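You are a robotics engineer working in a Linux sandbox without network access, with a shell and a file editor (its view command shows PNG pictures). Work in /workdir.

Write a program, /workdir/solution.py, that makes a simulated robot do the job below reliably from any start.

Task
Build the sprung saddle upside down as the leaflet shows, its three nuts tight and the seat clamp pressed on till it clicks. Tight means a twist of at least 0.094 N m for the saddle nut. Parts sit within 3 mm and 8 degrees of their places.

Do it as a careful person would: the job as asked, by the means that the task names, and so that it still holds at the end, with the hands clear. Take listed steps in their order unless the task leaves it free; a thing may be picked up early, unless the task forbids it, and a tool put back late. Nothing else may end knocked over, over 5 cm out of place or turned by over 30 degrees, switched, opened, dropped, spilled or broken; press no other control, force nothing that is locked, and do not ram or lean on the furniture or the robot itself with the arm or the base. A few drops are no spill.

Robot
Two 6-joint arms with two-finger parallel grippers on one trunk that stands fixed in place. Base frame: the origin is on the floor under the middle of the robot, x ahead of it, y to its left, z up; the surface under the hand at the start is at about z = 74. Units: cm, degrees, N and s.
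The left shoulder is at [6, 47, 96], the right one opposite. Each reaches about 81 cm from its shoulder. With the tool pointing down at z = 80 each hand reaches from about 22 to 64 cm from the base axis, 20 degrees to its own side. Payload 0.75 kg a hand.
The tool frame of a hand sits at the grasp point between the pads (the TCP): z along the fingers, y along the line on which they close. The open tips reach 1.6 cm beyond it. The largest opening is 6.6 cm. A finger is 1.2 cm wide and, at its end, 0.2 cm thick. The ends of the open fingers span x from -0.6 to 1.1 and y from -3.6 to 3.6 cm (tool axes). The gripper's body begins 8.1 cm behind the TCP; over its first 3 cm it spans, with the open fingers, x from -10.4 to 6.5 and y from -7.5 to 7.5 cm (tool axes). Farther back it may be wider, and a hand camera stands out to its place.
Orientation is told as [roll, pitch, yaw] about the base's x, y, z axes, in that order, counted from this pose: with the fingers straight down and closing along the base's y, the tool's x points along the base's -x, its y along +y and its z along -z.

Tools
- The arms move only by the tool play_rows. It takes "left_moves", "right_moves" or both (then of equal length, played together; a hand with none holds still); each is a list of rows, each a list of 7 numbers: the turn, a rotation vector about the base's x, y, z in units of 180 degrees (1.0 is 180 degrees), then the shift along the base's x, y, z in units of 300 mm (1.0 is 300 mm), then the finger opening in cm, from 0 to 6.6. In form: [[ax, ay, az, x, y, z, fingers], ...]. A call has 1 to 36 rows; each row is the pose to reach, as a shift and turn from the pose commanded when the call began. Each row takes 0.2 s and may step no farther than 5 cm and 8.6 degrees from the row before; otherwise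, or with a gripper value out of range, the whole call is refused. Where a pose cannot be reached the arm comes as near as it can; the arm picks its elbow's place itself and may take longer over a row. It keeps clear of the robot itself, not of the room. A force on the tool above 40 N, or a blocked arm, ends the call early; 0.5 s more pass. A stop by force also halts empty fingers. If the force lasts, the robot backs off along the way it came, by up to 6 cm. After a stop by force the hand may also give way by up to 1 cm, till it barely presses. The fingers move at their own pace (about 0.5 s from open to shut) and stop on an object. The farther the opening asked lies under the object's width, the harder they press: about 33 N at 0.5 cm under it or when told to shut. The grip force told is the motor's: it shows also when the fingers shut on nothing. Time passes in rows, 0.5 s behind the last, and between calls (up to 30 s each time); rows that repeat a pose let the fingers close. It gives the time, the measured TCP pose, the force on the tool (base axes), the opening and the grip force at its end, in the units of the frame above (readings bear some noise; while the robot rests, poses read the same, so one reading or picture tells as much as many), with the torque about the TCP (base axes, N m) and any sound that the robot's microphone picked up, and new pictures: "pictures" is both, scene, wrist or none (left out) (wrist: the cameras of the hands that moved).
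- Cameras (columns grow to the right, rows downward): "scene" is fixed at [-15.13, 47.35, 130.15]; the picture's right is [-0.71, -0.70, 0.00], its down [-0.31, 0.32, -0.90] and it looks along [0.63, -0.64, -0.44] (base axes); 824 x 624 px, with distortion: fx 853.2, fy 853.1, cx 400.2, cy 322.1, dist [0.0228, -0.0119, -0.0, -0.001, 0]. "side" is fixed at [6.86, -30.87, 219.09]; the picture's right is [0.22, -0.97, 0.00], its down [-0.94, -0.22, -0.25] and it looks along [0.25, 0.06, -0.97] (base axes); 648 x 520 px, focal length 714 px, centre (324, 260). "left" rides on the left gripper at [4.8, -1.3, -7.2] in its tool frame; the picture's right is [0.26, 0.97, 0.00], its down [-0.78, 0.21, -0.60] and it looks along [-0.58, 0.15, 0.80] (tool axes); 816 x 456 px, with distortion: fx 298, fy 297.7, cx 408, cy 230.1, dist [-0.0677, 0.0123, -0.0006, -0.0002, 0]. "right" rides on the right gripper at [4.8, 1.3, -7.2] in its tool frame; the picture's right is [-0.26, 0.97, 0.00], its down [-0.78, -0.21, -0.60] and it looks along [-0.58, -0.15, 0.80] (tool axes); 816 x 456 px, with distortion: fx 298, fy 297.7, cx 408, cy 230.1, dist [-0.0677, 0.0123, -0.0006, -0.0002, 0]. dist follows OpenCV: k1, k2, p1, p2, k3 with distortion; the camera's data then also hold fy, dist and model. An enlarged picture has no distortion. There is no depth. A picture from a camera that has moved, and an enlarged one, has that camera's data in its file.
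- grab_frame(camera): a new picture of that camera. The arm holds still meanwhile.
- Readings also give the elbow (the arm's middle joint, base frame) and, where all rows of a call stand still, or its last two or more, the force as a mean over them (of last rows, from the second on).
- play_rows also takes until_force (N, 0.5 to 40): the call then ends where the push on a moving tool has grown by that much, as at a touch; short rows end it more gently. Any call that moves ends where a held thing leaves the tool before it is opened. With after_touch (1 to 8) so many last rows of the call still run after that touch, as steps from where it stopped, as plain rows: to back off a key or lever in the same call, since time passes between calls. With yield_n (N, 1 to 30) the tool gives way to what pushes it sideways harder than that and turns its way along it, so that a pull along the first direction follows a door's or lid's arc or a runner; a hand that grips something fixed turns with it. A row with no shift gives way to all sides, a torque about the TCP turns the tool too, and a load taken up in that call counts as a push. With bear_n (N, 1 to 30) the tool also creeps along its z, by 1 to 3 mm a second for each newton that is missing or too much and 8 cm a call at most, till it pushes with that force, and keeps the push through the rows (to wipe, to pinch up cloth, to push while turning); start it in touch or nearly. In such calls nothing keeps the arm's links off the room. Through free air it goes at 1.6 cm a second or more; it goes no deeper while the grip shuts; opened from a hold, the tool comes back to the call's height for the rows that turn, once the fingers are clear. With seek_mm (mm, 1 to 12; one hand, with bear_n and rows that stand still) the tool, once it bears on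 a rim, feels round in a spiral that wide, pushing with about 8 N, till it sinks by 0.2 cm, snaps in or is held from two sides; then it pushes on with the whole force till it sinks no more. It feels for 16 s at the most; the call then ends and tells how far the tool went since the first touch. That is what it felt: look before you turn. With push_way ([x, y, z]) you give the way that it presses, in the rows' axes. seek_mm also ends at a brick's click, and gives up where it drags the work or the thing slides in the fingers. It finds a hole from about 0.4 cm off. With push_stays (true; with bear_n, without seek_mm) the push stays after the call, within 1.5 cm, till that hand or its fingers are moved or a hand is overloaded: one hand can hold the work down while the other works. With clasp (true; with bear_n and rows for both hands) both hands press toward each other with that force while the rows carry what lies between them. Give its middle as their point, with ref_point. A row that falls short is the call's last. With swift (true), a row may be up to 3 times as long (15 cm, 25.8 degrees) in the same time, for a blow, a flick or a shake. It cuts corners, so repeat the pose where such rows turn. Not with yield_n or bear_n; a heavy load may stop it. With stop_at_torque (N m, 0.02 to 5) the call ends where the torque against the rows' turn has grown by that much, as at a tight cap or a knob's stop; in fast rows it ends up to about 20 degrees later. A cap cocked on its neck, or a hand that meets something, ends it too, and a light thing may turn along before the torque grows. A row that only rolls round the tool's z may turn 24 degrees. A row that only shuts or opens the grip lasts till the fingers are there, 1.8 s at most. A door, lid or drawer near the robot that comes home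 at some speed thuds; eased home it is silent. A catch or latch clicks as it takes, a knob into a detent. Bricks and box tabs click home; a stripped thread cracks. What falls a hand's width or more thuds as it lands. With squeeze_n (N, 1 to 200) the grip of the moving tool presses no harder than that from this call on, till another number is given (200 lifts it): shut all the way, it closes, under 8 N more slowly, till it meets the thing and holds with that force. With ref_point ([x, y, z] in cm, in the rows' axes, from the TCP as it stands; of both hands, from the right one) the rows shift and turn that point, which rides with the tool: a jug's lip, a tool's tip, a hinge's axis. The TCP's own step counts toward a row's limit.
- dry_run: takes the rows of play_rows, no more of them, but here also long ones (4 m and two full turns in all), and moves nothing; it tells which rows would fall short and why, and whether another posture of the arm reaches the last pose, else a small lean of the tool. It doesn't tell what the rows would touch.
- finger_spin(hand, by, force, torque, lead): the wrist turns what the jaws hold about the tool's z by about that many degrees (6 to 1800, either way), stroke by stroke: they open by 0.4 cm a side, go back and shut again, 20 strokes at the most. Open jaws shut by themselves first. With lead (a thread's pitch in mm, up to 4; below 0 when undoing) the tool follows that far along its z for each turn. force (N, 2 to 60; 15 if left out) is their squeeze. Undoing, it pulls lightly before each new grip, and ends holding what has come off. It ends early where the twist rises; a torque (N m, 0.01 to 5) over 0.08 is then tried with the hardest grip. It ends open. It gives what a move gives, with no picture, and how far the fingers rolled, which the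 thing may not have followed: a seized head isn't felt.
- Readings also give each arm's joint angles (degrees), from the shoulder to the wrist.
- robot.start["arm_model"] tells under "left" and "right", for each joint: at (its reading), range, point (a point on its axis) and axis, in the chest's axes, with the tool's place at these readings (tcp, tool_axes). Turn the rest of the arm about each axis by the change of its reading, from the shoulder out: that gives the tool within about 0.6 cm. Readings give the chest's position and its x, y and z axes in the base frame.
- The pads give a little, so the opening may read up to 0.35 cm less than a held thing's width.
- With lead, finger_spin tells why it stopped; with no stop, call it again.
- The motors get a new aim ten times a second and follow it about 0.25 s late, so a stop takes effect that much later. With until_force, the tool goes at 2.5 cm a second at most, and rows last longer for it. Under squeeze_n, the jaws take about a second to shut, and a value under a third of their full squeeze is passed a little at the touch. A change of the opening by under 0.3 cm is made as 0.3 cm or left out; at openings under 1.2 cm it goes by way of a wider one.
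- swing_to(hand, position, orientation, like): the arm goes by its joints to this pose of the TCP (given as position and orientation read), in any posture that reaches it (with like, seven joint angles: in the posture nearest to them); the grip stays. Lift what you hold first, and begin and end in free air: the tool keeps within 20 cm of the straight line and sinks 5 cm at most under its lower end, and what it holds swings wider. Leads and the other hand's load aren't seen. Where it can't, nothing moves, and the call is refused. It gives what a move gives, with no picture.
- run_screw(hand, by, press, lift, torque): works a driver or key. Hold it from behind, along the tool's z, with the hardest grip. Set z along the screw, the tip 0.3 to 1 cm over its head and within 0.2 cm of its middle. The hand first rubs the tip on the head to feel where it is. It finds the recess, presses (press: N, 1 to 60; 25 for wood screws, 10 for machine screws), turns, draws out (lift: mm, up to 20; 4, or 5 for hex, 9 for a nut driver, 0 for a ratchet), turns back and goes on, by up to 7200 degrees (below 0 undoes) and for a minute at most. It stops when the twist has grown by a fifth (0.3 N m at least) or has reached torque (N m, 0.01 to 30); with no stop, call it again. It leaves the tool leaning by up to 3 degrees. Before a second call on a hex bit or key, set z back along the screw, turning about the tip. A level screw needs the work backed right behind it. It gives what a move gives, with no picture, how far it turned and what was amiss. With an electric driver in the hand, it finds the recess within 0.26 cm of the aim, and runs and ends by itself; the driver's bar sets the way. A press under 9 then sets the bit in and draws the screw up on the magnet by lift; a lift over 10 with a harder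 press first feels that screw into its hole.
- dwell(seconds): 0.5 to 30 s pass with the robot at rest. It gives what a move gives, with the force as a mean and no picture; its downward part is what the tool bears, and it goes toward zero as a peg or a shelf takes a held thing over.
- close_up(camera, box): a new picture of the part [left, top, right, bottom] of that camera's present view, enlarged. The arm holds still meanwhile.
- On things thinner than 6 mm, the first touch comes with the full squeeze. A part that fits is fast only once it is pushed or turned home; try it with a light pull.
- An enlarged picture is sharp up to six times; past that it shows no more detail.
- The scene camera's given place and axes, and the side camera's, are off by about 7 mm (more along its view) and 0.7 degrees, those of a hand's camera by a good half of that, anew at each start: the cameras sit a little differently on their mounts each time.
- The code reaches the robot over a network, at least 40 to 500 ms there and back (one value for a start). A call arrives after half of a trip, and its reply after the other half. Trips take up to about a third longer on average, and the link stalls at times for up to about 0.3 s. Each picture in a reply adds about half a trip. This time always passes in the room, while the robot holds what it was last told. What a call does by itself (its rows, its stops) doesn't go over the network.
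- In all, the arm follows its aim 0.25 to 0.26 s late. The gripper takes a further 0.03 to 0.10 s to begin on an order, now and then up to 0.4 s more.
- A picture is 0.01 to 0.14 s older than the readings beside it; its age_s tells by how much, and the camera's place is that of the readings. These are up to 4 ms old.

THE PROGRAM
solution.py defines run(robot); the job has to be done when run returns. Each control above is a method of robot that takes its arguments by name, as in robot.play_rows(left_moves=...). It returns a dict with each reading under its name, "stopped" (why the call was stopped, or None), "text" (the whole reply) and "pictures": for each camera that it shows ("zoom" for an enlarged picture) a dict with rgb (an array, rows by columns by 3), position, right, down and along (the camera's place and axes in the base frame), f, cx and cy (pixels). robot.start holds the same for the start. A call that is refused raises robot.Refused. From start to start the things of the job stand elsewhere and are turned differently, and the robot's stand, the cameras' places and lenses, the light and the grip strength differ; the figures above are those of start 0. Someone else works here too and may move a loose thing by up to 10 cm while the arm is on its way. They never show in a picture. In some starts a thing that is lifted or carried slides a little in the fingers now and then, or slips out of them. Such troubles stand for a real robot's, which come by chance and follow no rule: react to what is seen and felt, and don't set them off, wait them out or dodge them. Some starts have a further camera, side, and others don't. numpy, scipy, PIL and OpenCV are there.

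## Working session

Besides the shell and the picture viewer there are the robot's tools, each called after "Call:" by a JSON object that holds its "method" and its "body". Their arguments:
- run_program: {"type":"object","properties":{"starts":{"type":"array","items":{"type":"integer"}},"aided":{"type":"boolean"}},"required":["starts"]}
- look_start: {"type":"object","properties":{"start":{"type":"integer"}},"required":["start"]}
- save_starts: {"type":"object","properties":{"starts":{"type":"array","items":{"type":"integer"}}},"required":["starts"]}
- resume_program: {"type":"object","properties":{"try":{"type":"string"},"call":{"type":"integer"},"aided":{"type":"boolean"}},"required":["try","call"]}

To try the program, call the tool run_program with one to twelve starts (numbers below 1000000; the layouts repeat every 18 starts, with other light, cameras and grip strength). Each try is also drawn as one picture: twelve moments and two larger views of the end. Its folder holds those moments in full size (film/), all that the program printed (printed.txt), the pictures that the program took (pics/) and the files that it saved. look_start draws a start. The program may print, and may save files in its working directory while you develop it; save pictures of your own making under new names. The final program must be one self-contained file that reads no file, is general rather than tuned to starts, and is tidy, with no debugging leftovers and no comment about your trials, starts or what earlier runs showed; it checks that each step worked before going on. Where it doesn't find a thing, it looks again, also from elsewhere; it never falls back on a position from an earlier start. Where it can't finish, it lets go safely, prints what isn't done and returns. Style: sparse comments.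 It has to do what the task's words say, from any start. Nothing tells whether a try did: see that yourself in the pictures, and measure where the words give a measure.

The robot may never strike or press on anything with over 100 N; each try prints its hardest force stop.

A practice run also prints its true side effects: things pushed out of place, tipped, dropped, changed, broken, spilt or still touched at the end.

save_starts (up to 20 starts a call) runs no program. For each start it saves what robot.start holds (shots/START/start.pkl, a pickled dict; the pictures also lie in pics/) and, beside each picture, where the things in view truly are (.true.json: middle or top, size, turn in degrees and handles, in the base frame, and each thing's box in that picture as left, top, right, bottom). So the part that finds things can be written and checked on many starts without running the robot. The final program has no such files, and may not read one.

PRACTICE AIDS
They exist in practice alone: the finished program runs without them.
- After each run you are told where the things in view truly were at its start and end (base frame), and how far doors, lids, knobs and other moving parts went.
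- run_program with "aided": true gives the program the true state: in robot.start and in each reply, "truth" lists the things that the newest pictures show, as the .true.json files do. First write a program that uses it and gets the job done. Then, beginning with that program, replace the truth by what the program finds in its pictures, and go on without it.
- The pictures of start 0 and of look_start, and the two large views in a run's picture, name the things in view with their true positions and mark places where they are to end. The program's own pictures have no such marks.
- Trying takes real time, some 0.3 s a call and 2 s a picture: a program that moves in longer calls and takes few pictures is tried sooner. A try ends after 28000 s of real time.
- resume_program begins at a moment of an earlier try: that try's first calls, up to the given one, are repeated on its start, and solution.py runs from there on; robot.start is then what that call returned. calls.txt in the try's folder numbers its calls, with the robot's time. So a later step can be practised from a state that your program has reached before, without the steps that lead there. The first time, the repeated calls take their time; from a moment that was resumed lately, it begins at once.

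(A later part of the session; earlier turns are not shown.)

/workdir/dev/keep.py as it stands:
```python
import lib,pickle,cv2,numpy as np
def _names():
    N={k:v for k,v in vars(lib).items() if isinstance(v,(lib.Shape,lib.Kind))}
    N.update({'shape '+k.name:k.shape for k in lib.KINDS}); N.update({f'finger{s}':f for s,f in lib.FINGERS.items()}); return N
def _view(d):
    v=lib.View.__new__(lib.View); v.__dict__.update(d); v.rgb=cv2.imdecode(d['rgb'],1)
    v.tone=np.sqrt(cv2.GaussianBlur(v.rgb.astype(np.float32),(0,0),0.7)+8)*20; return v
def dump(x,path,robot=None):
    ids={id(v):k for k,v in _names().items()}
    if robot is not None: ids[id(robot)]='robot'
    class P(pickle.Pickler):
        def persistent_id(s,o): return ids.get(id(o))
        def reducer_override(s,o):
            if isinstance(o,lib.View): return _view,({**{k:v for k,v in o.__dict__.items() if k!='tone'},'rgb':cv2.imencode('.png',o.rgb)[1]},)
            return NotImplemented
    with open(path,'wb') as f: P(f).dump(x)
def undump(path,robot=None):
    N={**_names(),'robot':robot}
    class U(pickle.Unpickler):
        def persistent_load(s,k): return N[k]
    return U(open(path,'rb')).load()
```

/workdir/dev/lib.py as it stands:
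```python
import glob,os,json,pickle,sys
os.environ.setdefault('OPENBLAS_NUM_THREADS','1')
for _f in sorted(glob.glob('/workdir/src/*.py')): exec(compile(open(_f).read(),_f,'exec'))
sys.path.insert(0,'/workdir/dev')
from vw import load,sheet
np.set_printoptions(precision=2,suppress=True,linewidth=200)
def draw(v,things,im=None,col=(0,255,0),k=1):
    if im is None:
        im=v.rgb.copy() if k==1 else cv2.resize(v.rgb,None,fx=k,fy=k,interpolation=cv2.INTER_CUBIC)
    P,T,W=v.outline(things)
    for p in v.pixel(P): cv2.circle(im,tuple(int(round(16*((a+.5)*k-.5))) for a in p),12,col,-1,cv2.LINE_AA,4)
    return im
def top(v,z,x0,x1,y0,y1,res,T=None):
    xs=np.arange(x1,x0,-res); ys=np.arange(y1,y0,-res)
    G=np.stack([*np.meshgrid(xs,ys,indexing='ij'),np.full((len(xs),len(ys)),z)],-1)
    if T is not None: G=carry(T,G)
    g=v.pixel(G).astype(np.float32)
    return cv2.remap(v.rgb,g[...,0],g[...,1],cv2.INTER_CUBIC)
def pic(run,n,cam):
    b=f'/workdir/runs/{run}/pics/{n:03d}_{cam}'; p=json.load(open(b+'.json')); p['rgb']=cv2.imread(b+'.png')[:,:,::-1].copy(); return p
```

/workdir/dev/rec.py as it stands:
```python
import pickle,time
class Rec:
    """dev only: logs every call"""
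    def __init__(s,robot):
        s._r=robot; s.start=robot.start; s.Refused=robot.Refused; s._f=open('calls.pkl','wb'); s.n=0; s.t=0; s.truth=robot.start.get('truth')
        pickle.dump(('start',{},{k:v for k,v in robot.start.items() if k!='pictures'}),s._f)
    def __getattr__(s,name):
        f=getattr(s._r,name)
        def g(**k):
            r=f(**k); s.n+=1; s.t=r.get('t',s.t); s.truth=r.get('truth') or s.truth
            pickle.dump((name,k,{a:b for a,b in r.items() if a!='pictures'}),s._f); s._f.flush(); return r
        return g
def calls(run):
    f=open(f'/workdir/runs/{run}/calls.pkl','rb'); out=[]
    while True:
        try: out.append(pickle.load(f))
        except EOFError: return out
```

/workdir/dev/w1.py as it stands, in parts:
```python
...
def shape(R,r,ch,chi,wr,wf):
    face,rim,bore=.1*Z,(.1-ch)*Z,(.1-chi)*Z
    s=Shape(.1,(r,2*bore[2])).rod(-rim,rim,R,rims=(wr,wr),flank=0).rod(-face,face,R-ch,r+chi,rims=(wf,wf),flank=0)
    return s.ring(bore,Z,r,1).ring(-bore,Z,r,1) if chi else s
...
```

View /tmp/s1.png

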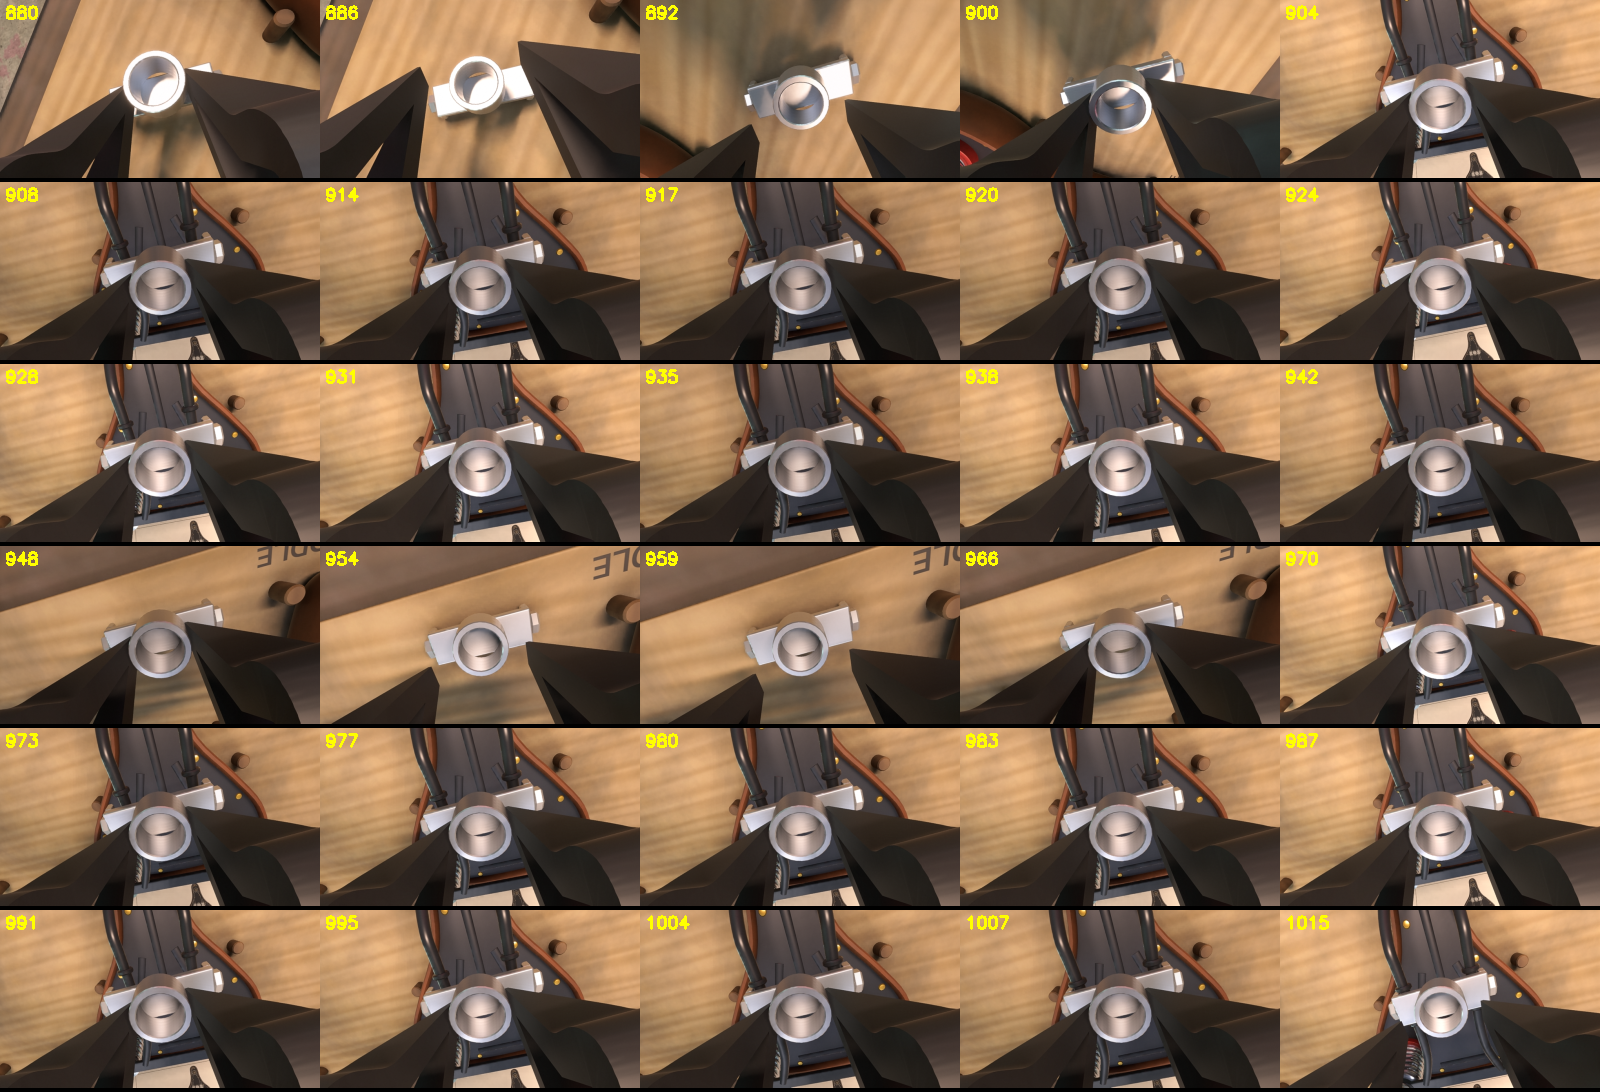

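View /tmp/s2.png

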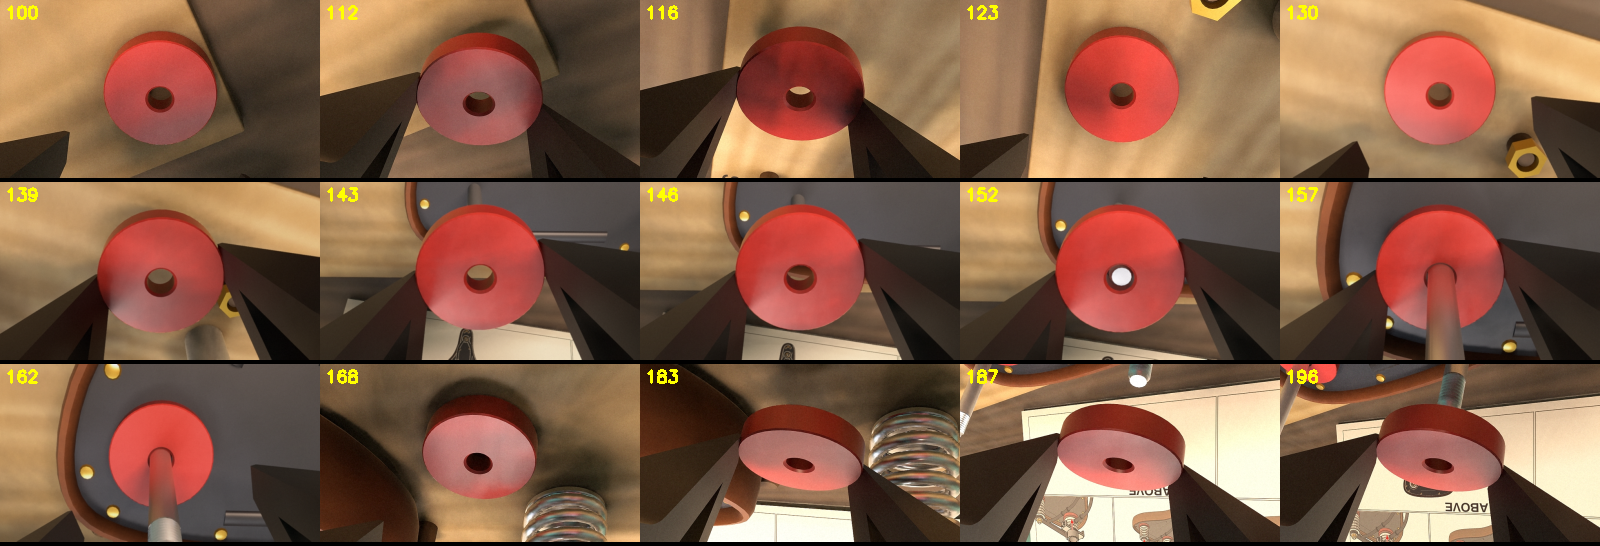

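```bash
cd /workdir && cat dev/dbg.py && cat dev/devload.sh && awk '$1>=820{printf "%s %s %s; ",$1,$2,$4}' runs/036_start1018/calls.txt
```

```text
import lib, traceback, io, time
from lib import *
from rec import Rec
G=vars(lib); LOGF=open('log.txt','w'); NOW=[None]; JOB=[None]; _print=print
def say(*a): _print(f'[{NOW[0].n if NOW[0] else 0} {NOW[0].t if NOW[0] else 0:.0f}s]',*a,file=LOGF,flush=True)
G['print']=lambda *a: say('>>',*a,*([traceback.format_exc()] if sys.exc_info()[0] and not issubclass(sys.exc_info()[0],Trouble) else []))
def snap(view,things,tag,cols=((0,255,0),(255,0,255),(0,255,255))):
    im=view.rgb.copy()
    for t,c in zip(things,cols):
        if t: im=draw(view,t,im,c)
    os.makedirs('dbg',exist_ok=True); cv2.putText(im,tag,(5,im.shape[0]-8),0,.6,(255,255,0),2)
    cv2.imwrite(f'dbg/{NOW[0].n:04d}_{tag.split()[0]}.jpg',im[:,:,::-1],[cv2.IMWRITE_JPEG_QUALITY,85])
def wrap(robot,n=0):
    import cases
    NOW[0]=Rec(robot); NOW[0].n=n
    if robot.start.get('truth'): cases.install('cases',lambda:(NOW[0].n,NOW[0].truth))
    return NOW[0]
def hook(cls,name,before=None,after=None):
    f=getattr(cls,name); static=isinstance(cls.__dict__.get(name),staticmethod)
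    def g(*a,**k):
        if before: before(*a,**k)
        r=f(*a,**k)
        if after: after(r,*a,**k)
        return r
    setattr(cls,name,staticmethod(g) if static else g)
TN={'cushion':'spring cushion','spring':'coil spring','spacer':'nose spacer','washer':'saddle washer','nut':'saddle nut','rail frame':'rail frame','seat clamp':'seat clamp'}
SEEN={}
def off(part):
    T=NOW[0].truth
    if not T: return ''
    B=[t for t in T if t['name']=='saddle board']
    if B: SEEN['B']=np.array(B[0]['centre'])*[1,1,0]
    c=[t for t in T if t['name']==TN[part.kind.name]]
    if not c or 'B' not in SEEN: return 'true ?'
    t=min(c,key=lambda t:norm(np.array(t['centre'])-SEEN['B']-part.place))
    return f"err {part.place-np.array(t['centre'])+SEEN['B']} yaw {t.get('yaw')} tilt {t.get('tilt')}"
def tilt(T): return round(min(angle(T[:3,2],Z),angle(T[:3,2],-Z)),1)
def desc(p): return f'{p.kind.name} {p.place} yaw {yaw_of(p.T):.0f} tilt {tilt(p.T)} {off(p)}'
LAST={}
def _reg(tag,fit,s,arm,view):
    say('      reg',arm.side,tag,round(fit.score,2),fit.count,(fit.twist[:3]/DEG).round(2),(fit.twist[3:]*10).round(1),'chi',round(fit.twist@fit.prior@fit.twist,1))
    if fit.score<=.33 and fit.count>80: say('      reg FAILED',tag); snap(view,[s.nest],'regfail')
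hook(Site,'register',after=lambda r,s,arm,view: _reg('board',r,s,arm,view))
hook(Site,'track_saddle',after=lambda r,s,arm,views: _reg('saddle',r,s,arm,views[0]))
FOLLOW=open('follow.pkl','wb'); _follow=Arm.follow
def follow(s,path,*a,**k):
    q0,trim=s.q,s.trim.copy(); _follow(s,path,*a,**k); pickle.dump((NOW[0].n,s.side,q0,np.atleast_2d(path),trim,s.q,sys._getframe(1).f_code.co_name),FOLLOW); FOLLOW.flush()
Arm.follow=follow
hook(Arm,'wriggle',after=lambda r,arm,T,point,radius: say('     wriggled',radius,(10*(carry(arm.hand(),point)-carry(T,point))).round(1)))
hook(Site,'refit',after=lambda r,s,part,views,*a,**k: LAST.update(score=r,views=views,part=part))
_Fit=Fit.__init__
def _fit(s,*a,**k): _Fit(s,*a,**k); LAST['fit']=s
Fit.__init__=_fit
def tryhook(cls,name,fin):
    f=getattr(cls,name)
    def g(*a,**k):
        try: r=f(*a,**k)
        except Trouble: fin(None,*a,**k); raise
        fin(r,*a,**k); return r
    setattr(cls,name,g)
def _sight(r,s,arm,part): say('   sight',round(r,2),sys._getframe(2).f_code.co_name,desc(part)); snap(LAST['views'][0],[[part.thing]],f"sight {part.kind.name} {r:.2f}")
hook(Worker,'measure',after=_sight)
def _feel(r,s,arm,*a,**k):
    p=arm.held; say('   grip',r and round(r[0],2),'open',arm.opening,'at',carry(arm.grip,p.kind.spot),desc(p))
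    if r: snap(r[1][1],[[p.thing]],f"grip {p.kind.name} {r[0]:.2f}")
tryhook(Worker,'feel_grip',_feel)
def _seat(r,s,part,seat,views): p=Part(part.kind,r[2]); say('   seat',round(r[0],2),'off',round(r[1],2),desc(p),'saddle',s.site.saddle[:2,3],round(yaw_of(s.site.saddle),2)); snap(views[-1],[[p.thing]],f"seat {part.kind.name} {r[0]:.2f}")
hook(Job,'measure_seated',after=_seat)
def _nut(r,s,arm,nut,seat): say('   nut',round(LAST['score'],2),'behind',r and round(r,1),desc(nut)); snap(LAST['views'][0],[[nut.thing]],f"nut {LAST['score']:.2f}")
tryhook(Job,'find_nut',_nut)
hook(Job,'stroke',after=lambda r,arm,d,c: say('   stroke',round(d),'stopped' if r else '','twist',round(arm.twist(),3),'open',arm.opening))
hook(Arm,'roll',after=lambda r,arm,*a,**k: LAST.setdefault('tw',[]).append(arm.twist()))
hook(Job,'try_twist',lambda *a: LAST.update(tw=[]),lambda r,arm,*a: say('   trial',round(r,3),np.round(LAST['tw'],2),'open',arm.opening))
hook(Worker,'pick',lambda s,arm,part,hand,grip: say('  pick',arm.side,desc(part),'lean',round(angle(hand[:3,2],-Z)),'q',(arm.joints(hand)/DEG).round()))
hook(Worker,'set_down',lambda s,arm,stand=None: say('  set_down',arm.side,stand and (stand.T[:3,3],tilt(stand.T))))
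hook(Worker,'recover',lambda s: say('  recover'))
hook(Worker,'survey',lambda s,arms,*a: say('  survey',[x.side for x in arms],*a))
def _settle(r,s,arm,hand,points,*a,**k): say('     settled' if r else '     unsettled',NOW[0].n-LAST['n0'],((carry(arm.hand(),np.atleast_2d(points))-carry(hand,np.atleast_2d(points)))*10).round(1).tolist())
hook(Worker,'settle',lambda *a,**k: LAST.update(n0=NOW[0].n),_settle)
hook(Job,'aim_at',after=lambda r,s,arm,seat,*a,**k: say('     aim',sys._getframe(2).f_code.co_name,np.round(miss(arm,*r),2),arm.reply[arm.side+'_ft_force']))
hook(Arm,'press',after=lambda r,arm,n: say('     press',n,arm.reply[arm.side+'_ft_force'],arm.reply.get('heard'),arm.hand()[:3,3]))
def _parts0(s,views,low,high):
    LAST['t0']=time.process_time(); LAST['had']=list(s.parts); dump((views,low,high,s),f'views_{NOW[0].n}.pkl')
def _parts(r,s,views,low,high):
    say('  find_parts cpu',round(time.process_time()-LAST['t0'],1),'missing',[k.name for k in KINDS if s.missing(k)],'leaflet',None if s.leaflet is None else (s.leaflet[:2,3],round(yaw_of(s.leaflet))))
    for p in s.parts:
        if p not in LAST['had']: say('     found',desc(p))
    say('     doubtful',len([p for p in r if s.accepts(p)]))
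hook(Site,'find_parts',_parts0,_parts)
from keep import dump,undump
def _install(job,seat):
    JOB[0]=job; k=SEATS.index(seat); job.robot.dwell(seconds=.5); dump(job,f'ck_{k}.pkl',job.robot); say('CHECKPOINT',k,seat.name,'cpu',round(time.process_time()))
hook(Job,'install',_install)
def guarded(f):
    try: f()
    except Exception: say(traceback.format_exc()); _print(traceback.format_exc()[-600:])
    say('END cpu',round(time.process_time()))
    _print(''.join(l for l in open('log.txt') if '>>' in l and 'done: ' not in l and '>> [' not in l or 'not done' in l)[-900:])
def whole(robot,upto=99):
    G['SEATS']=SEATS[:upto]; guarded(lambda: lib.run(wrap(robot)))
def resume(robot,run,k,upto=99):
    n=int([l for l in open(f'/workdir/runs/{run}/log.txt') if f'CHECKPOINT {k} ' in l][0][1:].split()[0])
    R=wrap(robot,n); job=undump(f'/workdir/runs/{run}/ck_{k}.pkl',R)
    for a in job.arms: a.read(robot.start)
    Job.take_stock=lambda s:None; Job.__init__=lambda s,robot:s.__dict__.update(job.__dict__); G['SEATS']=SEATS[k:upto]
    guarded(lambda: lib.run(R))
def from_case(robot,run,k,name):
    R=wrap(robot,int(name[:4])); job=undump(f'/workdir/runs/{run}/ck_{k}.pkl',R)
    views,arm,site,part,truth=undump(f'/workdir/runs/{run}/cases/{name}.pkl',R)
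    job.site=site; setattr(job,arm.side,arm); job.arms=[job.left,job.right]; job.working=arm
    for a in job.arms: a.read(robot.start)
    return job,arm,SEATS[k]
DROP={'left':None}
_play=Arm.play
def play(arm,aims,opening=None,**o):
    """injected drop: after so many cm of travel with a held part"""
    if DROP['left'] is not None and arm.held and not o and len(aims)>3:
        P=forward(np.vstack([arm.aim,*aims]))[:,:3,3]; d=np.cumsum(norm(np.diff(P,axis=0),axis=1))
        k=int(np.searchsorted(d,DROP['left']))
        if k<min(len(aims),33):
            DROP['left']=None; part=[*aims,aims[-1],aims[-1]][:k+3]; rows=arm.rows(part); key=arm.side+'_moves'
            for r in rows[key][k:]: r[6]=min(arm.opening+0.7,6.6)
            before=arm.q; arm.read(arm.robot.play_rows(**rows)); arm.aim=part[-1]; arm.forget(norm(arm.q-before))
            if not arm.reply['stopped']: arm.read(arm.robot.play_rows(**arm.rows([arm.aim]*4)))
            say('   INJECTED DROP',arm.held.kind.name,carry(arm.hand(),arm.grip[:3,3]),arm.opening)
            arm.aim,arm.aim_known=arm.lead(arm.q,0),False
            raise Stopped('the held thing left the tool')
        DROP['left']-=d[-1]
    return _play(arm,aims,opening,**o)
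Arm.play=play
def start_no(): return int(os.getcwd().split('start')[1])
def drop_test(robot):
    R=wrap(robot); n=start_no(); rng=np.random.default_rng(n); job=Job(R)
    def go():
        job.take_stock()
        others=[CUSHION,SPRING,SPACER,FRAME,CLAMP]
        for kind in (NUT,WASHER,others[n%5],NUT):
            seat=[s for s in SEATS if s.kind is kind][rng.integers(kind.count)]
            DROP['left']=rng.choice([rng.uniform(1,3.5),rng.uniform(3,10),rng.uniform(8,25)]); say('EPISODE',kind.name,round(DROP['left'],1))
            try:
                arm=job.persist(lambda a: job.bring(seat,a%4==3),5)
                say('>> OUTCOME',kind.name,'brought; missing',[k.name for k in KINDS if job.site.missing(k)],'dropped' if DROP['left'] is None else 'no drop'); DROP['left']=None
                job.persist(lambda a: arm.held and job.set_down(arm),2)
            except Trouble as e: say('>> OUTCOME',kind.name,'FAILED',e); job.recover()
            if R.t>430: break
    _loose=Site.loose; Site.loose=lambda s,kind: [p for p in _loose(s,kind) if DROP['left'] is None and getattr(s,'last_lost') is not None and norm(p.place-s.last_lost)<12 and not on_peg(p.place)] or [p for p in _loose(s,kind) if on_peg(p.place)] or _loose(s,kind)
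    guarded(go)
hook(Worker,'topple',lambda s,nut: say('  TOPPLE',desc(nut)))
def nut_test(robot):
    R=wrap(robot); n=start_no(); rng=np.random.default_rng(n); job=Job(R); site=job.site; ONLY=[None]
    def put(mode):
        if mode=='side':
            spots=[s.T[:3,3] for s in relay_stands(job.arms,site.relief(),NUT)]; p=spots[rng.integers(len(spots))]
            Ts=[NUT.laid(pose(p)@spin(Z,y)@spin(Y,85),BOARD_TOP+.12) for y in rng.permutation(12)*30]
        else:
            Ts=[pose(NUT_PEGS[k]+[0,0,.75])@spin(Z,y)@pose((.28,0,0))@spin(Y,28) for k in range(3) for y in rng.permutation(6)*60
                if all(norm(q.place-NUT_PEGS[k])>1.5 for q in site.parts)]
        for T in Ts:
            goal=Stand(job.arms,site.relief(),NUT,T,NUT.turns)
            src=[Stand(job.arms,site.relief(q),NUT,q.T,NUT.turns) for q in site.loose(NUT)]
            if first_leg(src,goal,[],4)[0]<20: break
        else: raise Trouble('no way to set it up')
        _rs=G['relay_stands']; G['relay_stands']=lambda *a:[]
        try: arm,stand=job.take(NUT,goal)
        finally: G['relay_stands']=_rs
        part=arm.held
        try: job.set_down(arm,stand)
        except Trouble as e: say('>> setup',e); job.recover()
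        if part in site.parts: site.lose(part)
        site.mistaken=[]; ONLY[0]=part.place
    def go():
        job.take_stock()
        for mode in ('side','side','side'):
            say('EPISODE',mode); ONLY[0]=None
            try:
                job.persist(lambda a: put(mode),2)
                arm=job.persist(lambda a: job.bring(SEATS[8],a%4==3),6)
                say('>> OUTCOME',mode,'brought; missing',[k.name for k in KINDS if site.missing(k)]); ONLY[0]=None
                job.persist(lambda a: arm.held and job.set_down(arm),2)
            except Trouble as e: say('>> OUTCOME',mode,'FAILED',e); job.recover()
            if R.t>270 or site.missing(NUT): break
    _loose=Site.loose; Site.loose=lambda s,kind: [p for p in _loose(s,kind) if ONLY[0] is None or norm(p.place-ONLY[0])<4] or (ONLY[0] is not None and not site.missing(NUT) and [[p for p in site.parts if p.kind is NUT][-1]]) or []
    guarded(go)
def off_test(robot):
    R=wrap(robot); n=start_no(); job=Job(R); N=[0]; seat=SEATS[8+n%3]
    def stroke(arm,degrees,centre):
        N[0]+=1
        if N[0]==1: say('   INJECTED trouble, nut stays'); raise Trouble('injected')
        if N[0]==2:
            arm.glide(shifted(arm.hand(),1.5*Z),learn=False); arm.glide(shifted(arm.hand(),[-1.5,1.0*(-1)**n,0]),learn=False); say('   INJECTED pull off'); return False
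        if N[0]==3: return _stroke(arm,degrees,centre)
        say('>> OUTCOME second stroke reached'); raise KeyboardInterrupt
    _stroke=Job.stroke; Job.stroke=staticmethod(stroke)
    def go():
        job.take_stock()
        try: job.install(seat)
        except KeyboardInterrupt: pass
    guarded(go)
#!/bin/bash
printf "import sys; sys.path.insert(0,'/workdir/dev'); from dbg import *\ndef run(robot): whole(robot)\n" > /workdir/solution.py
820 1333.7 play_rows; 821 1333.8 grab_frame; 822 1334.1 close_up; 823 1336.9 play_rows; 824 1338.4 play_rows; 825 1339.7 play_rows; 826 1342.0 play_rows; 827 1342.1 grab_frame; 828 1342.4 close_up; 829 1342.8 dry_run; 830 1342.9 dry_run; 831 1349.8 play_rows; 832 1350.0 grab_frame; 833 1350.2 close_up; 834 1352.4 play_rows; 835 1354.1 play_rows; 836 1355.5 play_rows; 837 1356.8 play_rows; 838 1358.0 play_rows; 839 1360.2 play_rows; 840 1360.4 grab_frame; 841 1360.6 close_up; 842 1361.0 dry_run; 843 1366.5 play_rows; 844 1366.7 grab_frame; 845 1366.9 close_up; 846 1368.8 play_rows; 847 1370.3 play_rows; 848 1370.5 grab_frame; 849 1370.7 close_up; 850 1372.6 play_rows; 851 1374.0 play_rows; 852 1375.5 play_rows; 853 1380.2 play_rows; 854 1380.3 grab_frame; 855 1380.6 close_up; 856 1385.4 play_rows; 857 1385.5 grab_frame; 858 1385.8 close_up; 859 1391.2 play_rows; 860 1391.3 grab_frame; 861 1391.6 close_up; 862 1393.8 play_rows; 863 1394.7 swing_to; 864 1394.8 grab_frame; 865 1395.1 close_up; 866 1395.7 dry_run; 867 1397.2 play_rows; 868 1397.3 grab_frame; 869 1397.5 close_up; 870 1399.5 play_rows; 871 1399.7 grab_frame; 872 1399.9 close_up; 873 1401.7 play_rows; 874 1406.4 play_rows; 875 1406.5 grab_frame; 876 1406.8 close_up; 877 1411.6 play_rows; 878 1411.7 grab_frame; 879 1412.0 close_up; 880 1417.2 play_rows; 881 1417.3 grab_frame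; 882 1417.5 close_up; 883 1419.7 play_rows; 884 1420.6 swing_to; 885 1421.0 dry_run; 886 1423.7 play_rows; 887 1423.8 grab_frame; 888 1424.1 close_up; 889 1426.4 play_rows; 890 1427.8 play_rows; 891 1428.9 play_rows; 892 1431.2 play_rows; 893 1431.3 grab_frame; 894 1431.6 close_up; 895 1432.0 dry_run; 896 1432.2 dry_run; 897 1433.7 play_rows; 898 1433.9 grab_frame; 899 1434.1 close_up; 900 1436.4 play_rows; 901 1438.1 play_rows; 902 1439.4 play_rows; 903 1440.6 play_rows; 904 1442.8 play_rows; 905 1442.9 grab_frame; 906 1443.2 close_up; 907 1443.6 dry_run; 908 1446.3 play_rows; 909 1446.5 grab_frame; 910 1446.8 close_up; 911 1448.8 play_rows; 912 1448.9 grab_frame; 913 1449.2 close_up; 914 1451.0 play_rows; 915 1455.9 play_rows; 916 1456.0 grab_frame; 917 1456.3 close_up; 918 1461.2 play_rows; 919 1461.3 grab_frame; 920 1461.6 close_up; 921 1466.8 play_rows; 922 1467.0 grab_frame; 923 1467.2 close_up; 924 1469.4 play_rows; 925 1470.3 swing_to; 926 1470.4 grab_frame; 927 1470.7 close_up; 928 1471.3 dry_run; 929 1472.8 play_rows; 930 1473.0 grab_frame; 931 1473.2 close_up; 932 1475.0 play_rows; 933 1476.5 play_rows; 934 1476.6 grab_frame; 935 1476.8 close_up; 936 1478.7 play_rows; 937 1480.1 play_rows; 938 1481.6 play_rows; 939 1483.0 play_rows; 940 1484.5 play_rows; 941 1486.0 play_rows; 942 1491.0 play_rows; 943 1491.2 grab_frame; 944 1491.4 close_up; 945 1491.9 grab_frame; 946 1492.2 close_up; 947 1494.4 play_rows; 948 1496.2 play_rows; 949 1498.1 play_rows; 950 1499.6 play_rows; 951 1500.8 play_rows; 952 1502.7 play_rows; 953 1502.8 grab_frame; 954 1503.1 close_up; 955 1504.7 play_rows; 956 1506.2 play_rows; 957 1507.0 swing_to; 958 1510.9 play_rows; 
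```

```bash
cd /workdir && cat src/e_arm.py
```

```text
# ---------------------------------------------------------------- arms

UPPER, FORE, HAND, BEND = 30.58, 30.0, 19.98, 78.77 * DEG
LOW, HIGH = np.radians([[-175, -104, 14, -175, -105, -175], [175, 70, 178, 175, 126, 175]])
GIVE = np.radians([0, 0.17, 0.1, 0.4, 0.3, 0])  # per N m
TOOL_AXES = np.array([[0, 0, 1.0], [0, 1, 0], [-1, 0, 0]])


def about(k, a):
    R = np.zeros(np.shape(a) + (3, 3))
    i, j = (k + 1) % 3, (k + 2) % 3
    R[..., k, k] = 1
    R[..., i, i] = R[..., j, j] = np.cos(a)
    R[..., j, i], R[..., i, j] = np.sin(a), -np.sin(a)
    return R


def links(q):
    q = np.moveaxis(q, -1, 0)
    upper, fore = (about(2, q[0]) @ about(1, a) for a in (q[1] - BEND, q[1] + q[2] - np.pi / 2))
    return upper, fore, fore @ about(0, q[3]) @ about(1, q[4]) @ about(0, q[5])


def forward(q):
    upper, fore, wrist = links(q)
    T = np.tile(np.eye(4), q.shape[:-1] + (1, 1))
    T[..., :3, :3] = wrist @ TOOL_AXES
    T[..., :3, 3] = UPPER * upper[..., 0] + FORE * fore[..., 0] + HAND * wrist[..., 0]
    return T


def inverse(T):
    """Joint angles for tool poses in the shoulder's frame; the arm is straight where they are too far."""
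    x, y, z = np.moveaxis(T[..., :3, 3] - HAND * T[..., :3, 2], -1, 0)
    heading, rise, d = np.arctan2(y, x), np.arctan2(z, np.hypot(x, y)), np.sqrt(x * x + y * y + z * z)
    upper = rise + np.arccos(np.clip((UPPER ** 2 + d * d - FORE ** 2) / (2 * UPPER * d), -1, 1))
    fore = rise - np.arccos(np.clip((FORE ** 2 + d * d - UPPER ** 2) / (2 * FORE * d), -1, 1))
    M = about(1, fore) @ about(2, -heading) @ T[..., :3, :3] @ TOOL_AXES.T
    return np.stack([heading, BEND - upper, np.pi / 2 - fore - BEND + upper, np.arctan2(M[..., 1, 0], -M[..., 2, 0]),
                     np.arccos(np.clip(M[..., 0, 0], -1, 1)), np.arctan2(M[..., 0, 1], M[..., 0, 2])], -1)


def sag_and_friction(q):
    """How far the joints hang below their aim, and how far they trail it."""
    upper, fore, wrist = links(q)
    pitch = about(2, q[0])[:, 1]
    axes = np.array([Z, pitch, pitch, fore[:, 0], fore @ about(0, q[3])[:, 1], Z])
    moments = np.tile(0.84 * wrist[:, 0], (6, 1))
    moments[1:3] += 4.15 * fore[:, 0]
    moments[1] += 6.74 * upper[:, 0]
    load = (np.cross(moments, -Z) * axes).sum(1)
    return load * GIVE, (abs(load) * [0, 0.075, 0.06, 0, 0, 0] + [0.16, 0.65, 0.2, 0.14, 0.22, 0.21]) * DEG


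class Arm:
    """One arm, with a model of where its hand truly is. Pictures of the board keep that model right."""

    SLACK = np.radians([0.03, 0.04, 0.05, 0.1, 0.1, 0.1]) ** 2

    def __init__(self, robot, side):
        self.robot, self.side, self.sign = robot, side, 1 if side == "left" else -1
        start, s = robot.start, self.sign
        self.shoulder = pose(start["chest position"], np.transpose(start["chest axes"])) @ pose((6, 47 * s, -0.02))
        axes = (0.256 * s, 0.9667, 0), (-0.7756, 0.2056 * s, -0.5968), (-0.577, 0.1527 * s, 0.8024)
        self.drawn_mount = pose((4.83, -1.28 * s, -7.23), turn(turn_vector(np.transpose(axes))))
        self.mount, self.base, self.flange = self.drawn_mount, self.shoulder, np.eye(4)
        self.offset, self.slack = np.zeros(6), np.zeros(6)
        spread = np.r_[np.radians([0.8, 0.8, 0.8, 3.5, 3.5, 3.5]), np.sqrt(self.SLACK),
                       np.radians([0.4, 0.4, 1]), [1, 1, 0.6], np.radians([0.4] * 3), [0.15] * 3]
        self.doubt = np.diag(spread ** 2)
        self.trim = np.zeros((2, 6))
        self.held, self.grip, self.asked, self.aim, self.aim_known = None, None, WIDE, None, False
        self.read(start)

    # -- where the hand is

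    def hand(self, q=None, change=np.zeros(24)):
        joints = (self.q if q is None else q) + self.offset + self.slack + change[:6] + change[6:12]
        base, flange = (nudged(np.eye(4), twist, 0 * Z) for twist in (change[12:18], change[18:]))
        return self.base @ base @ forward(joints) @ self.flange @ flange

    def joints(self, T):
        return inverse(inv(self.base) @ T @ inv(self.flange)) - self.offset - self.slack

    def read(self, reply):
        told = {key[len(self.side) + 1:]: value for key, value in reply.items() if key.startswith(self.side + "_")}
        q = np.radians(told["joint angles"])[[0, 1, 3, 4, 5, 6]] * np.where([1, 0, 0, 1, 0, 1], -self.sign, 1)
        T = pose(told["position"], Rotation.from_euler("xyz", told["orientation"], degrees=True).as_matrix() @ DOWN)
        J = rates(lambda d: self.shoulder @ forward(q + d), 6, T[:3, 3])
        weight = stiffness(1, 0.13)
        miss = twist_between(self.shoulder @ forward(q), T, T[:3, 3])
        self.q = q + np.linalg.solve(J.T @ weight @ J + np.eye(6) / DEG ** 2, J.T @ weight @ miss)
        self.opening, self.reply = told["opening"], reply

    def view(self, box=None):
        """A new picture, placed by the model."""
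        if box is None:
            view = View(self.robot.grab_frame(camera=self.side)["pictures"][self.side])
        else:
            view = View(self.robot.close_up(camera=self.side, box=box)["pictures"]["zoom"])
        self.q = inverse(inv(self.shoulder) @ view.T @ inv(self.drawn_mount))
        self.place(view)
        return view

    def place(self, view):
        hand = self.hand()
        view.T, view.fingers = hand @ self.mount, fingers(self.opening, hand)
        view.screens = view.fingers
        if self.held:
            self.held.T = hand @ self.grip

    def has(self, kind):
        return -0.5 < self.opening - kind.width < 0.3

    def twist(self):
        """The twist with which the hand turns something clockwise."""
        return -forward(self.q)[:3, 2] @ self.reply[self.side + "_wrist_torque"]

    def sensitivity(self, pivot):
        """How the model's errors show as a twist about the pivot, and how well that twist is known."""
        H = rates(lambda change: self.hand(change=change), 24, pivot)
        return H, np.linalg.inv(H @ self.doubt @ H.T + np.linalg.inv(stiffness(0.04, 0.01)))

    def correct(self, fit, own=np.eye(4)):
        """Takes over a fit of things that show elsewhere than expected, apart from a move of their own."""
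        H, prior = self.sensitivity(fit.pivot)
        gain, hand = self.doubt @ H.T, own @ inv(fit.move) @ self.hand()
        self.doubt = self.doubt - gain @ fit.learned @ gain.T
        for _ in range(3):
            change = gain @ prior @ twist_between(self.hand(), hand, fit.pivot)
            self.offset, self.slack = self.offset + change[:6], self.slack + change[6:12]
            self.base = self.base @ nudged(np.eye(4), change[12:18], 0 * Z)
            self.flange = self.flange @ nudged(np.eye(4), change[18:], 0 * Z)

    def loosen(self, degrees, cm):
        """Allows for the board standing that far from where it was taken to be."""
        self.doubt = self.doubt + np.diag(np.r_[np.zeros(14), degrees * DEG, cm, cm, np.zeros(7)] ** 2)

    def forget(self, travel):
        keep = np.ones(24)
        keep[6:12] = np.exp(-travel / (30 * DEG))
        self.slack = self.slack * keep[6]
        self.doubt = self.doubt * np.outer(keep, keep)
        self.doubt[6:12, 6:12] += np.diag(self.SLACK) * (1 - keep[6] ** 2)

    def find_mount(self):
        """Finds the camera's true seat on the hand from the edges of the fingers."""
        sights = []
        for opening in (1.5, WIDE):
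            self.set_fingers(opening)
            view = self.view()
            view.T, view.screens = self.drawn_mount, []
            view.tone = np.log(cv2.GaussianBlur(view.rgb.astype(np.float32), (0, 0), 0.7) + 12) * 90
            sights.append((view, fingers(self.opening)))
        starts = np.c_[np.zeros((7, 3)), 0.35 * np.vstack([0 * Z, np.eye(3), -np.eye(3)])]
        fits = [Fit(sights, self.drawn_mount[:3, 3], stiffness(0.4, 0.3), (24, 14, 8, 5, 3, 3), s) for s in starts]
        self.mount = inv(max(fits, key=lambda fit: fit.score).move) @ self.drawn_mount

    # -- moving

    def lead(self, q, way):
        """The aim under which the joints come to q when they run that way (0: at rest)."""
        sag, friction = sag_and_friction(q)
        return q - sag + way * friction + self.trim[0] * (1 - way) / 2 + self.trim[1] * (1 + way) / 2

    def rebase(self):
        """Makes the commanded pose a known one. Needs a little room round the hand."""
        self.aim, self.aim_known = self.lead(self.q, 0), True
        T, like = self.shoulder @ forward(self.aim), self.reply[self.side + "_joint angles"]
        angles = Rotation.from_matrix(T[:3, :3] @ DOWN).as_euler("xyz", degrees=True)
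        goal = {"position": T[:3, 3].tolist(), "orientation": angles.tolist()}
        self.read(self.robot.swing_to(hand=self.side, like=like, **goal))

    def rows(self, aims):
        origin, *poses = self.shoulder @ forward(np.vstack([self.aim, *aims]))
        rows = [[*turn_vector(T[:3, :3] @ origin[:3, :3].T) / np.pi, *(T - origin)[:3, 3] / 30, self.asked]
                for T in poses]
        return {self.side + "_moves": np.array(rows).tolist()}

    def clears_robot(self, hand):
        aims = [*np.linspace(self.aim, self.joints(shifted(hand, 8 * Z)), 5)[1:], self.joints(hand)]
        text = self.robot.dry_run(**self.rows(aims))["text"]
        return not ("robot's body" in text and f"{len(aims)} (" in text)

    def play(self, aims, opening=None, **options):
        self.asked = self.asked if opening is None else opening
        for first in range(0, len(aims), 36):
            part, before = aims[first:first + 36], self.q
            self.read(self.robot.play_rows(**self.rows(part), **options))
            self.aim = part[-1]
            self.forget(norm((self.q - before) * [1, 1, 1, 1, 1, 0.3]))
            if self.reply["stopped"]:
                self.aim, self.aim_known = self.lead(self.q, 0), False
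                raise Stopped(f"the {self.side} arm {self.reply['stopped']}")

    def follow(self, path, speed=17.0, learn=True, opening=None):
        """Runs along a path of joint angles, leading each joint by its friction, and comes to rest."""
        path = np.vstack([self.q, path])
        path = np.vstack([np.linspace(a, b, 4, endpoint=False) for a, b in itertools.pairwise(path)] + [path[-1]])
        poses = forward(path)
        effort = [max(norm((b - a)[:3, 3]) / (speed / 5), norm((b - a)[:3, :3]) / 2 ** 0.5 / (min(speed, 7) * DEG))
                  for a, b in itertools.pairwise(poses)]
        done = np.r_[0, np.cumsum(effort)]
        at = np.linspace(0, done[-1], int(done[-1]) + 2)
        path = np.stack([np.interp(at, done, column) for column in path.T], 1)
        steps = np.diff(path, axis=0)
        ways = np.where(abs(steps) * len(steps) > 0.04 * DEG, np.sign(steps), 0)
        aims = [self.lead(path[0], 0.8 * ways[0])] + [self.lead(q, way) for q, way in zip(path[1:], ways)]
        aims = np.where(ways.any(0), aims + [aims[-1], self.lead(path[-1], 0)], self.aim)
        self.play(paced([self.aim, *aims]), opening)
        if not self.aim_known:
            self.rebase()
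        elif learn:
            miss = np.clip(path[-1] - self.q, -0.5 * DEG, 0.5 * DEG)
            self.trim = np.clip(self.trim + 0.2 * miss * [ways[-1] < 0, ways[-1] > 0], -0.45 * DEG, 0.45 * DEG)

    def line_to(self, T, steps):
        start = self.hand()
        twist = twist_between(start, T, start[:3, 3])
        path = self.joints(np.array([nudged(start, u * twist, start[:3, 3]) for u in np.linspace(0, 1, steps + 1)[1:]]))
        path = np.unwrap(np.vstack([self.q, path]), axis=0)[1:]
        if (path < LOW + 2 * DEG).any() or (path > HIGH - 2 * DEG).any():
            raise Trouble(f"the {self.side} arm cannot reach")
        return path

    def glide(self, T, speed=4.0, **options):
        """Moves the hand along a straight line."""
        self.follow(self.line_to(T, 6), speed, **options)

    def bent(self, path, point, by):
        """The path with the light wrist joints bent so that a point of the hand passes by so much to the side."""
        path = path.copy()
        for q, shift in zip(path, by):
            J = rates(lambda d: self.hand(q + np.r_[0 * Z, d, 0]), 2, carry(self.hand(q), point))[3:5]
            q[3:5] += np.linalg.solve(J.T @ J + np.eye(2), J.T @ shift[:2])
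        return path

    def wriggle(self, T, point, radius):
        """Goes slowly to a pose while the wrist circles, so that a hole finds its stud."""
        u = np.linspace(0, 1, 25)[1:, None]
        circles = radius * np.clip(np.minimum(u, 1 - u) * 6, 0, 1) * np.c_[np.cos(7 * np.pi * u), np.sin(7 * np.pi * u)]
        self.follow(self.bent(self.line_to(T, len(u)), point, circles), 5 * radius, learn=False)

    def screw(self, degrees, centre, rest=0, **options):
        """Rolls the hand round a place between the fingers."""
        path = self.q + np.outer(np.linspace(0, degrees * DEG, int(degrees / 7.5) + 2), np.eye(6)[5])
        point = carry(inv(self.hand()), centre)
        path = self.bent(path, point, centre - carry(self.hand(path), [point])[:, 0])
        steps = np.diff(path, axis=0)
        aims = [self.lead(q, way) for q, way in zip(path[1:], np.sign(steps) * (abs(steps) > 0.01 * DEG))]
        self.play(paced([self.aim] + aims + aims[-1:] * rest), **options)

    def trim_wrist(self, points, targets):
        """Brings points of the hand over their targets with the light wrist joints alone."""
        now = carry(self.hand(), points)
        J = np.vstack([rates(lambda d: self.hand(self.q + np.r_[0 * Z, d]), 3, point)[3:5] for point in now])
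        step = np.linalg.solve(J.T @ J + 9 * np.eye(3), J.T @ (targets - now)[:, :2].ravel())
        self.follow(self.q + np.r_[0 * Z, step], 4)

    def set_fingers(self, opening, **options):
        self.play([self.aim] * 2, opening, **options)

    def roll(self, degrees, rest=0):
        end = self.aim + np.r_[np.zeros(5), degrees * DEG]
        self.play([*np.linspace(self.aim, end, int(abs(degrees) / 23) + 2)[1:]] + [end] * rest)

    def press(self, newtons):
        """Pushes straight down: each joint is aimed as far ahead as it gives under that force."""
        lever = rates(lambda d: forward(self.q + d), 6, forward(self.q)[:3, 3])[5] / 100
        aim = self.lead(self.q, -np.sign(lever) * (abs(lever) > 0.03)) - GIVE * lever * newtons
        self.play([*np.linspace(self.aim, aim, 5)[1:], aim, aim])


def paced(aims):
    """The aims after the first, with more between those that lie too far apart for one row."""
    rows = []
    for a, b in itertools.pairwise(aims):
        change = forward(b) - forward(a)
        n = int(max(norm(change[:3, 3]) / 4.7, norm(change[:3, :3]) / 2 ** 0.5 / (8.2 * DEG))) + 1
        rows += list(np.linspace(a, b, n + 1)[1:])
    return rows
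```

```bash
cd /workdir && python - <<'E'
import cv2,numpy as np
ims=[]
for n in (914,920,942,983,995,1004):
    im=cv2.imread(f'runs/036_start1018/pics/{n}_zoom.png'); h,w=im.shape[:2]
    c=im[int(h*.15):int(h*.8),int(w*.25):int(w*.8)]; c=cv2.resize(c,(780,int(780*c.shape[0]/c.shape[1])),interpolation=cv2.INTER_CUBIC)
    cv2.putText(c,str(n),(5,25),0,.9,(0,255,255),2); ims.append(c)
H=min(i.shape[0] for i in ims); ims=[i[:H] for i in ims]
cv2.imwrite('/tmp/s1.png',np.vstack([np.hstack(ims[i:i+2]) for i in (0,2,4)])); print(h,w)
E
```

```text
453 816
```

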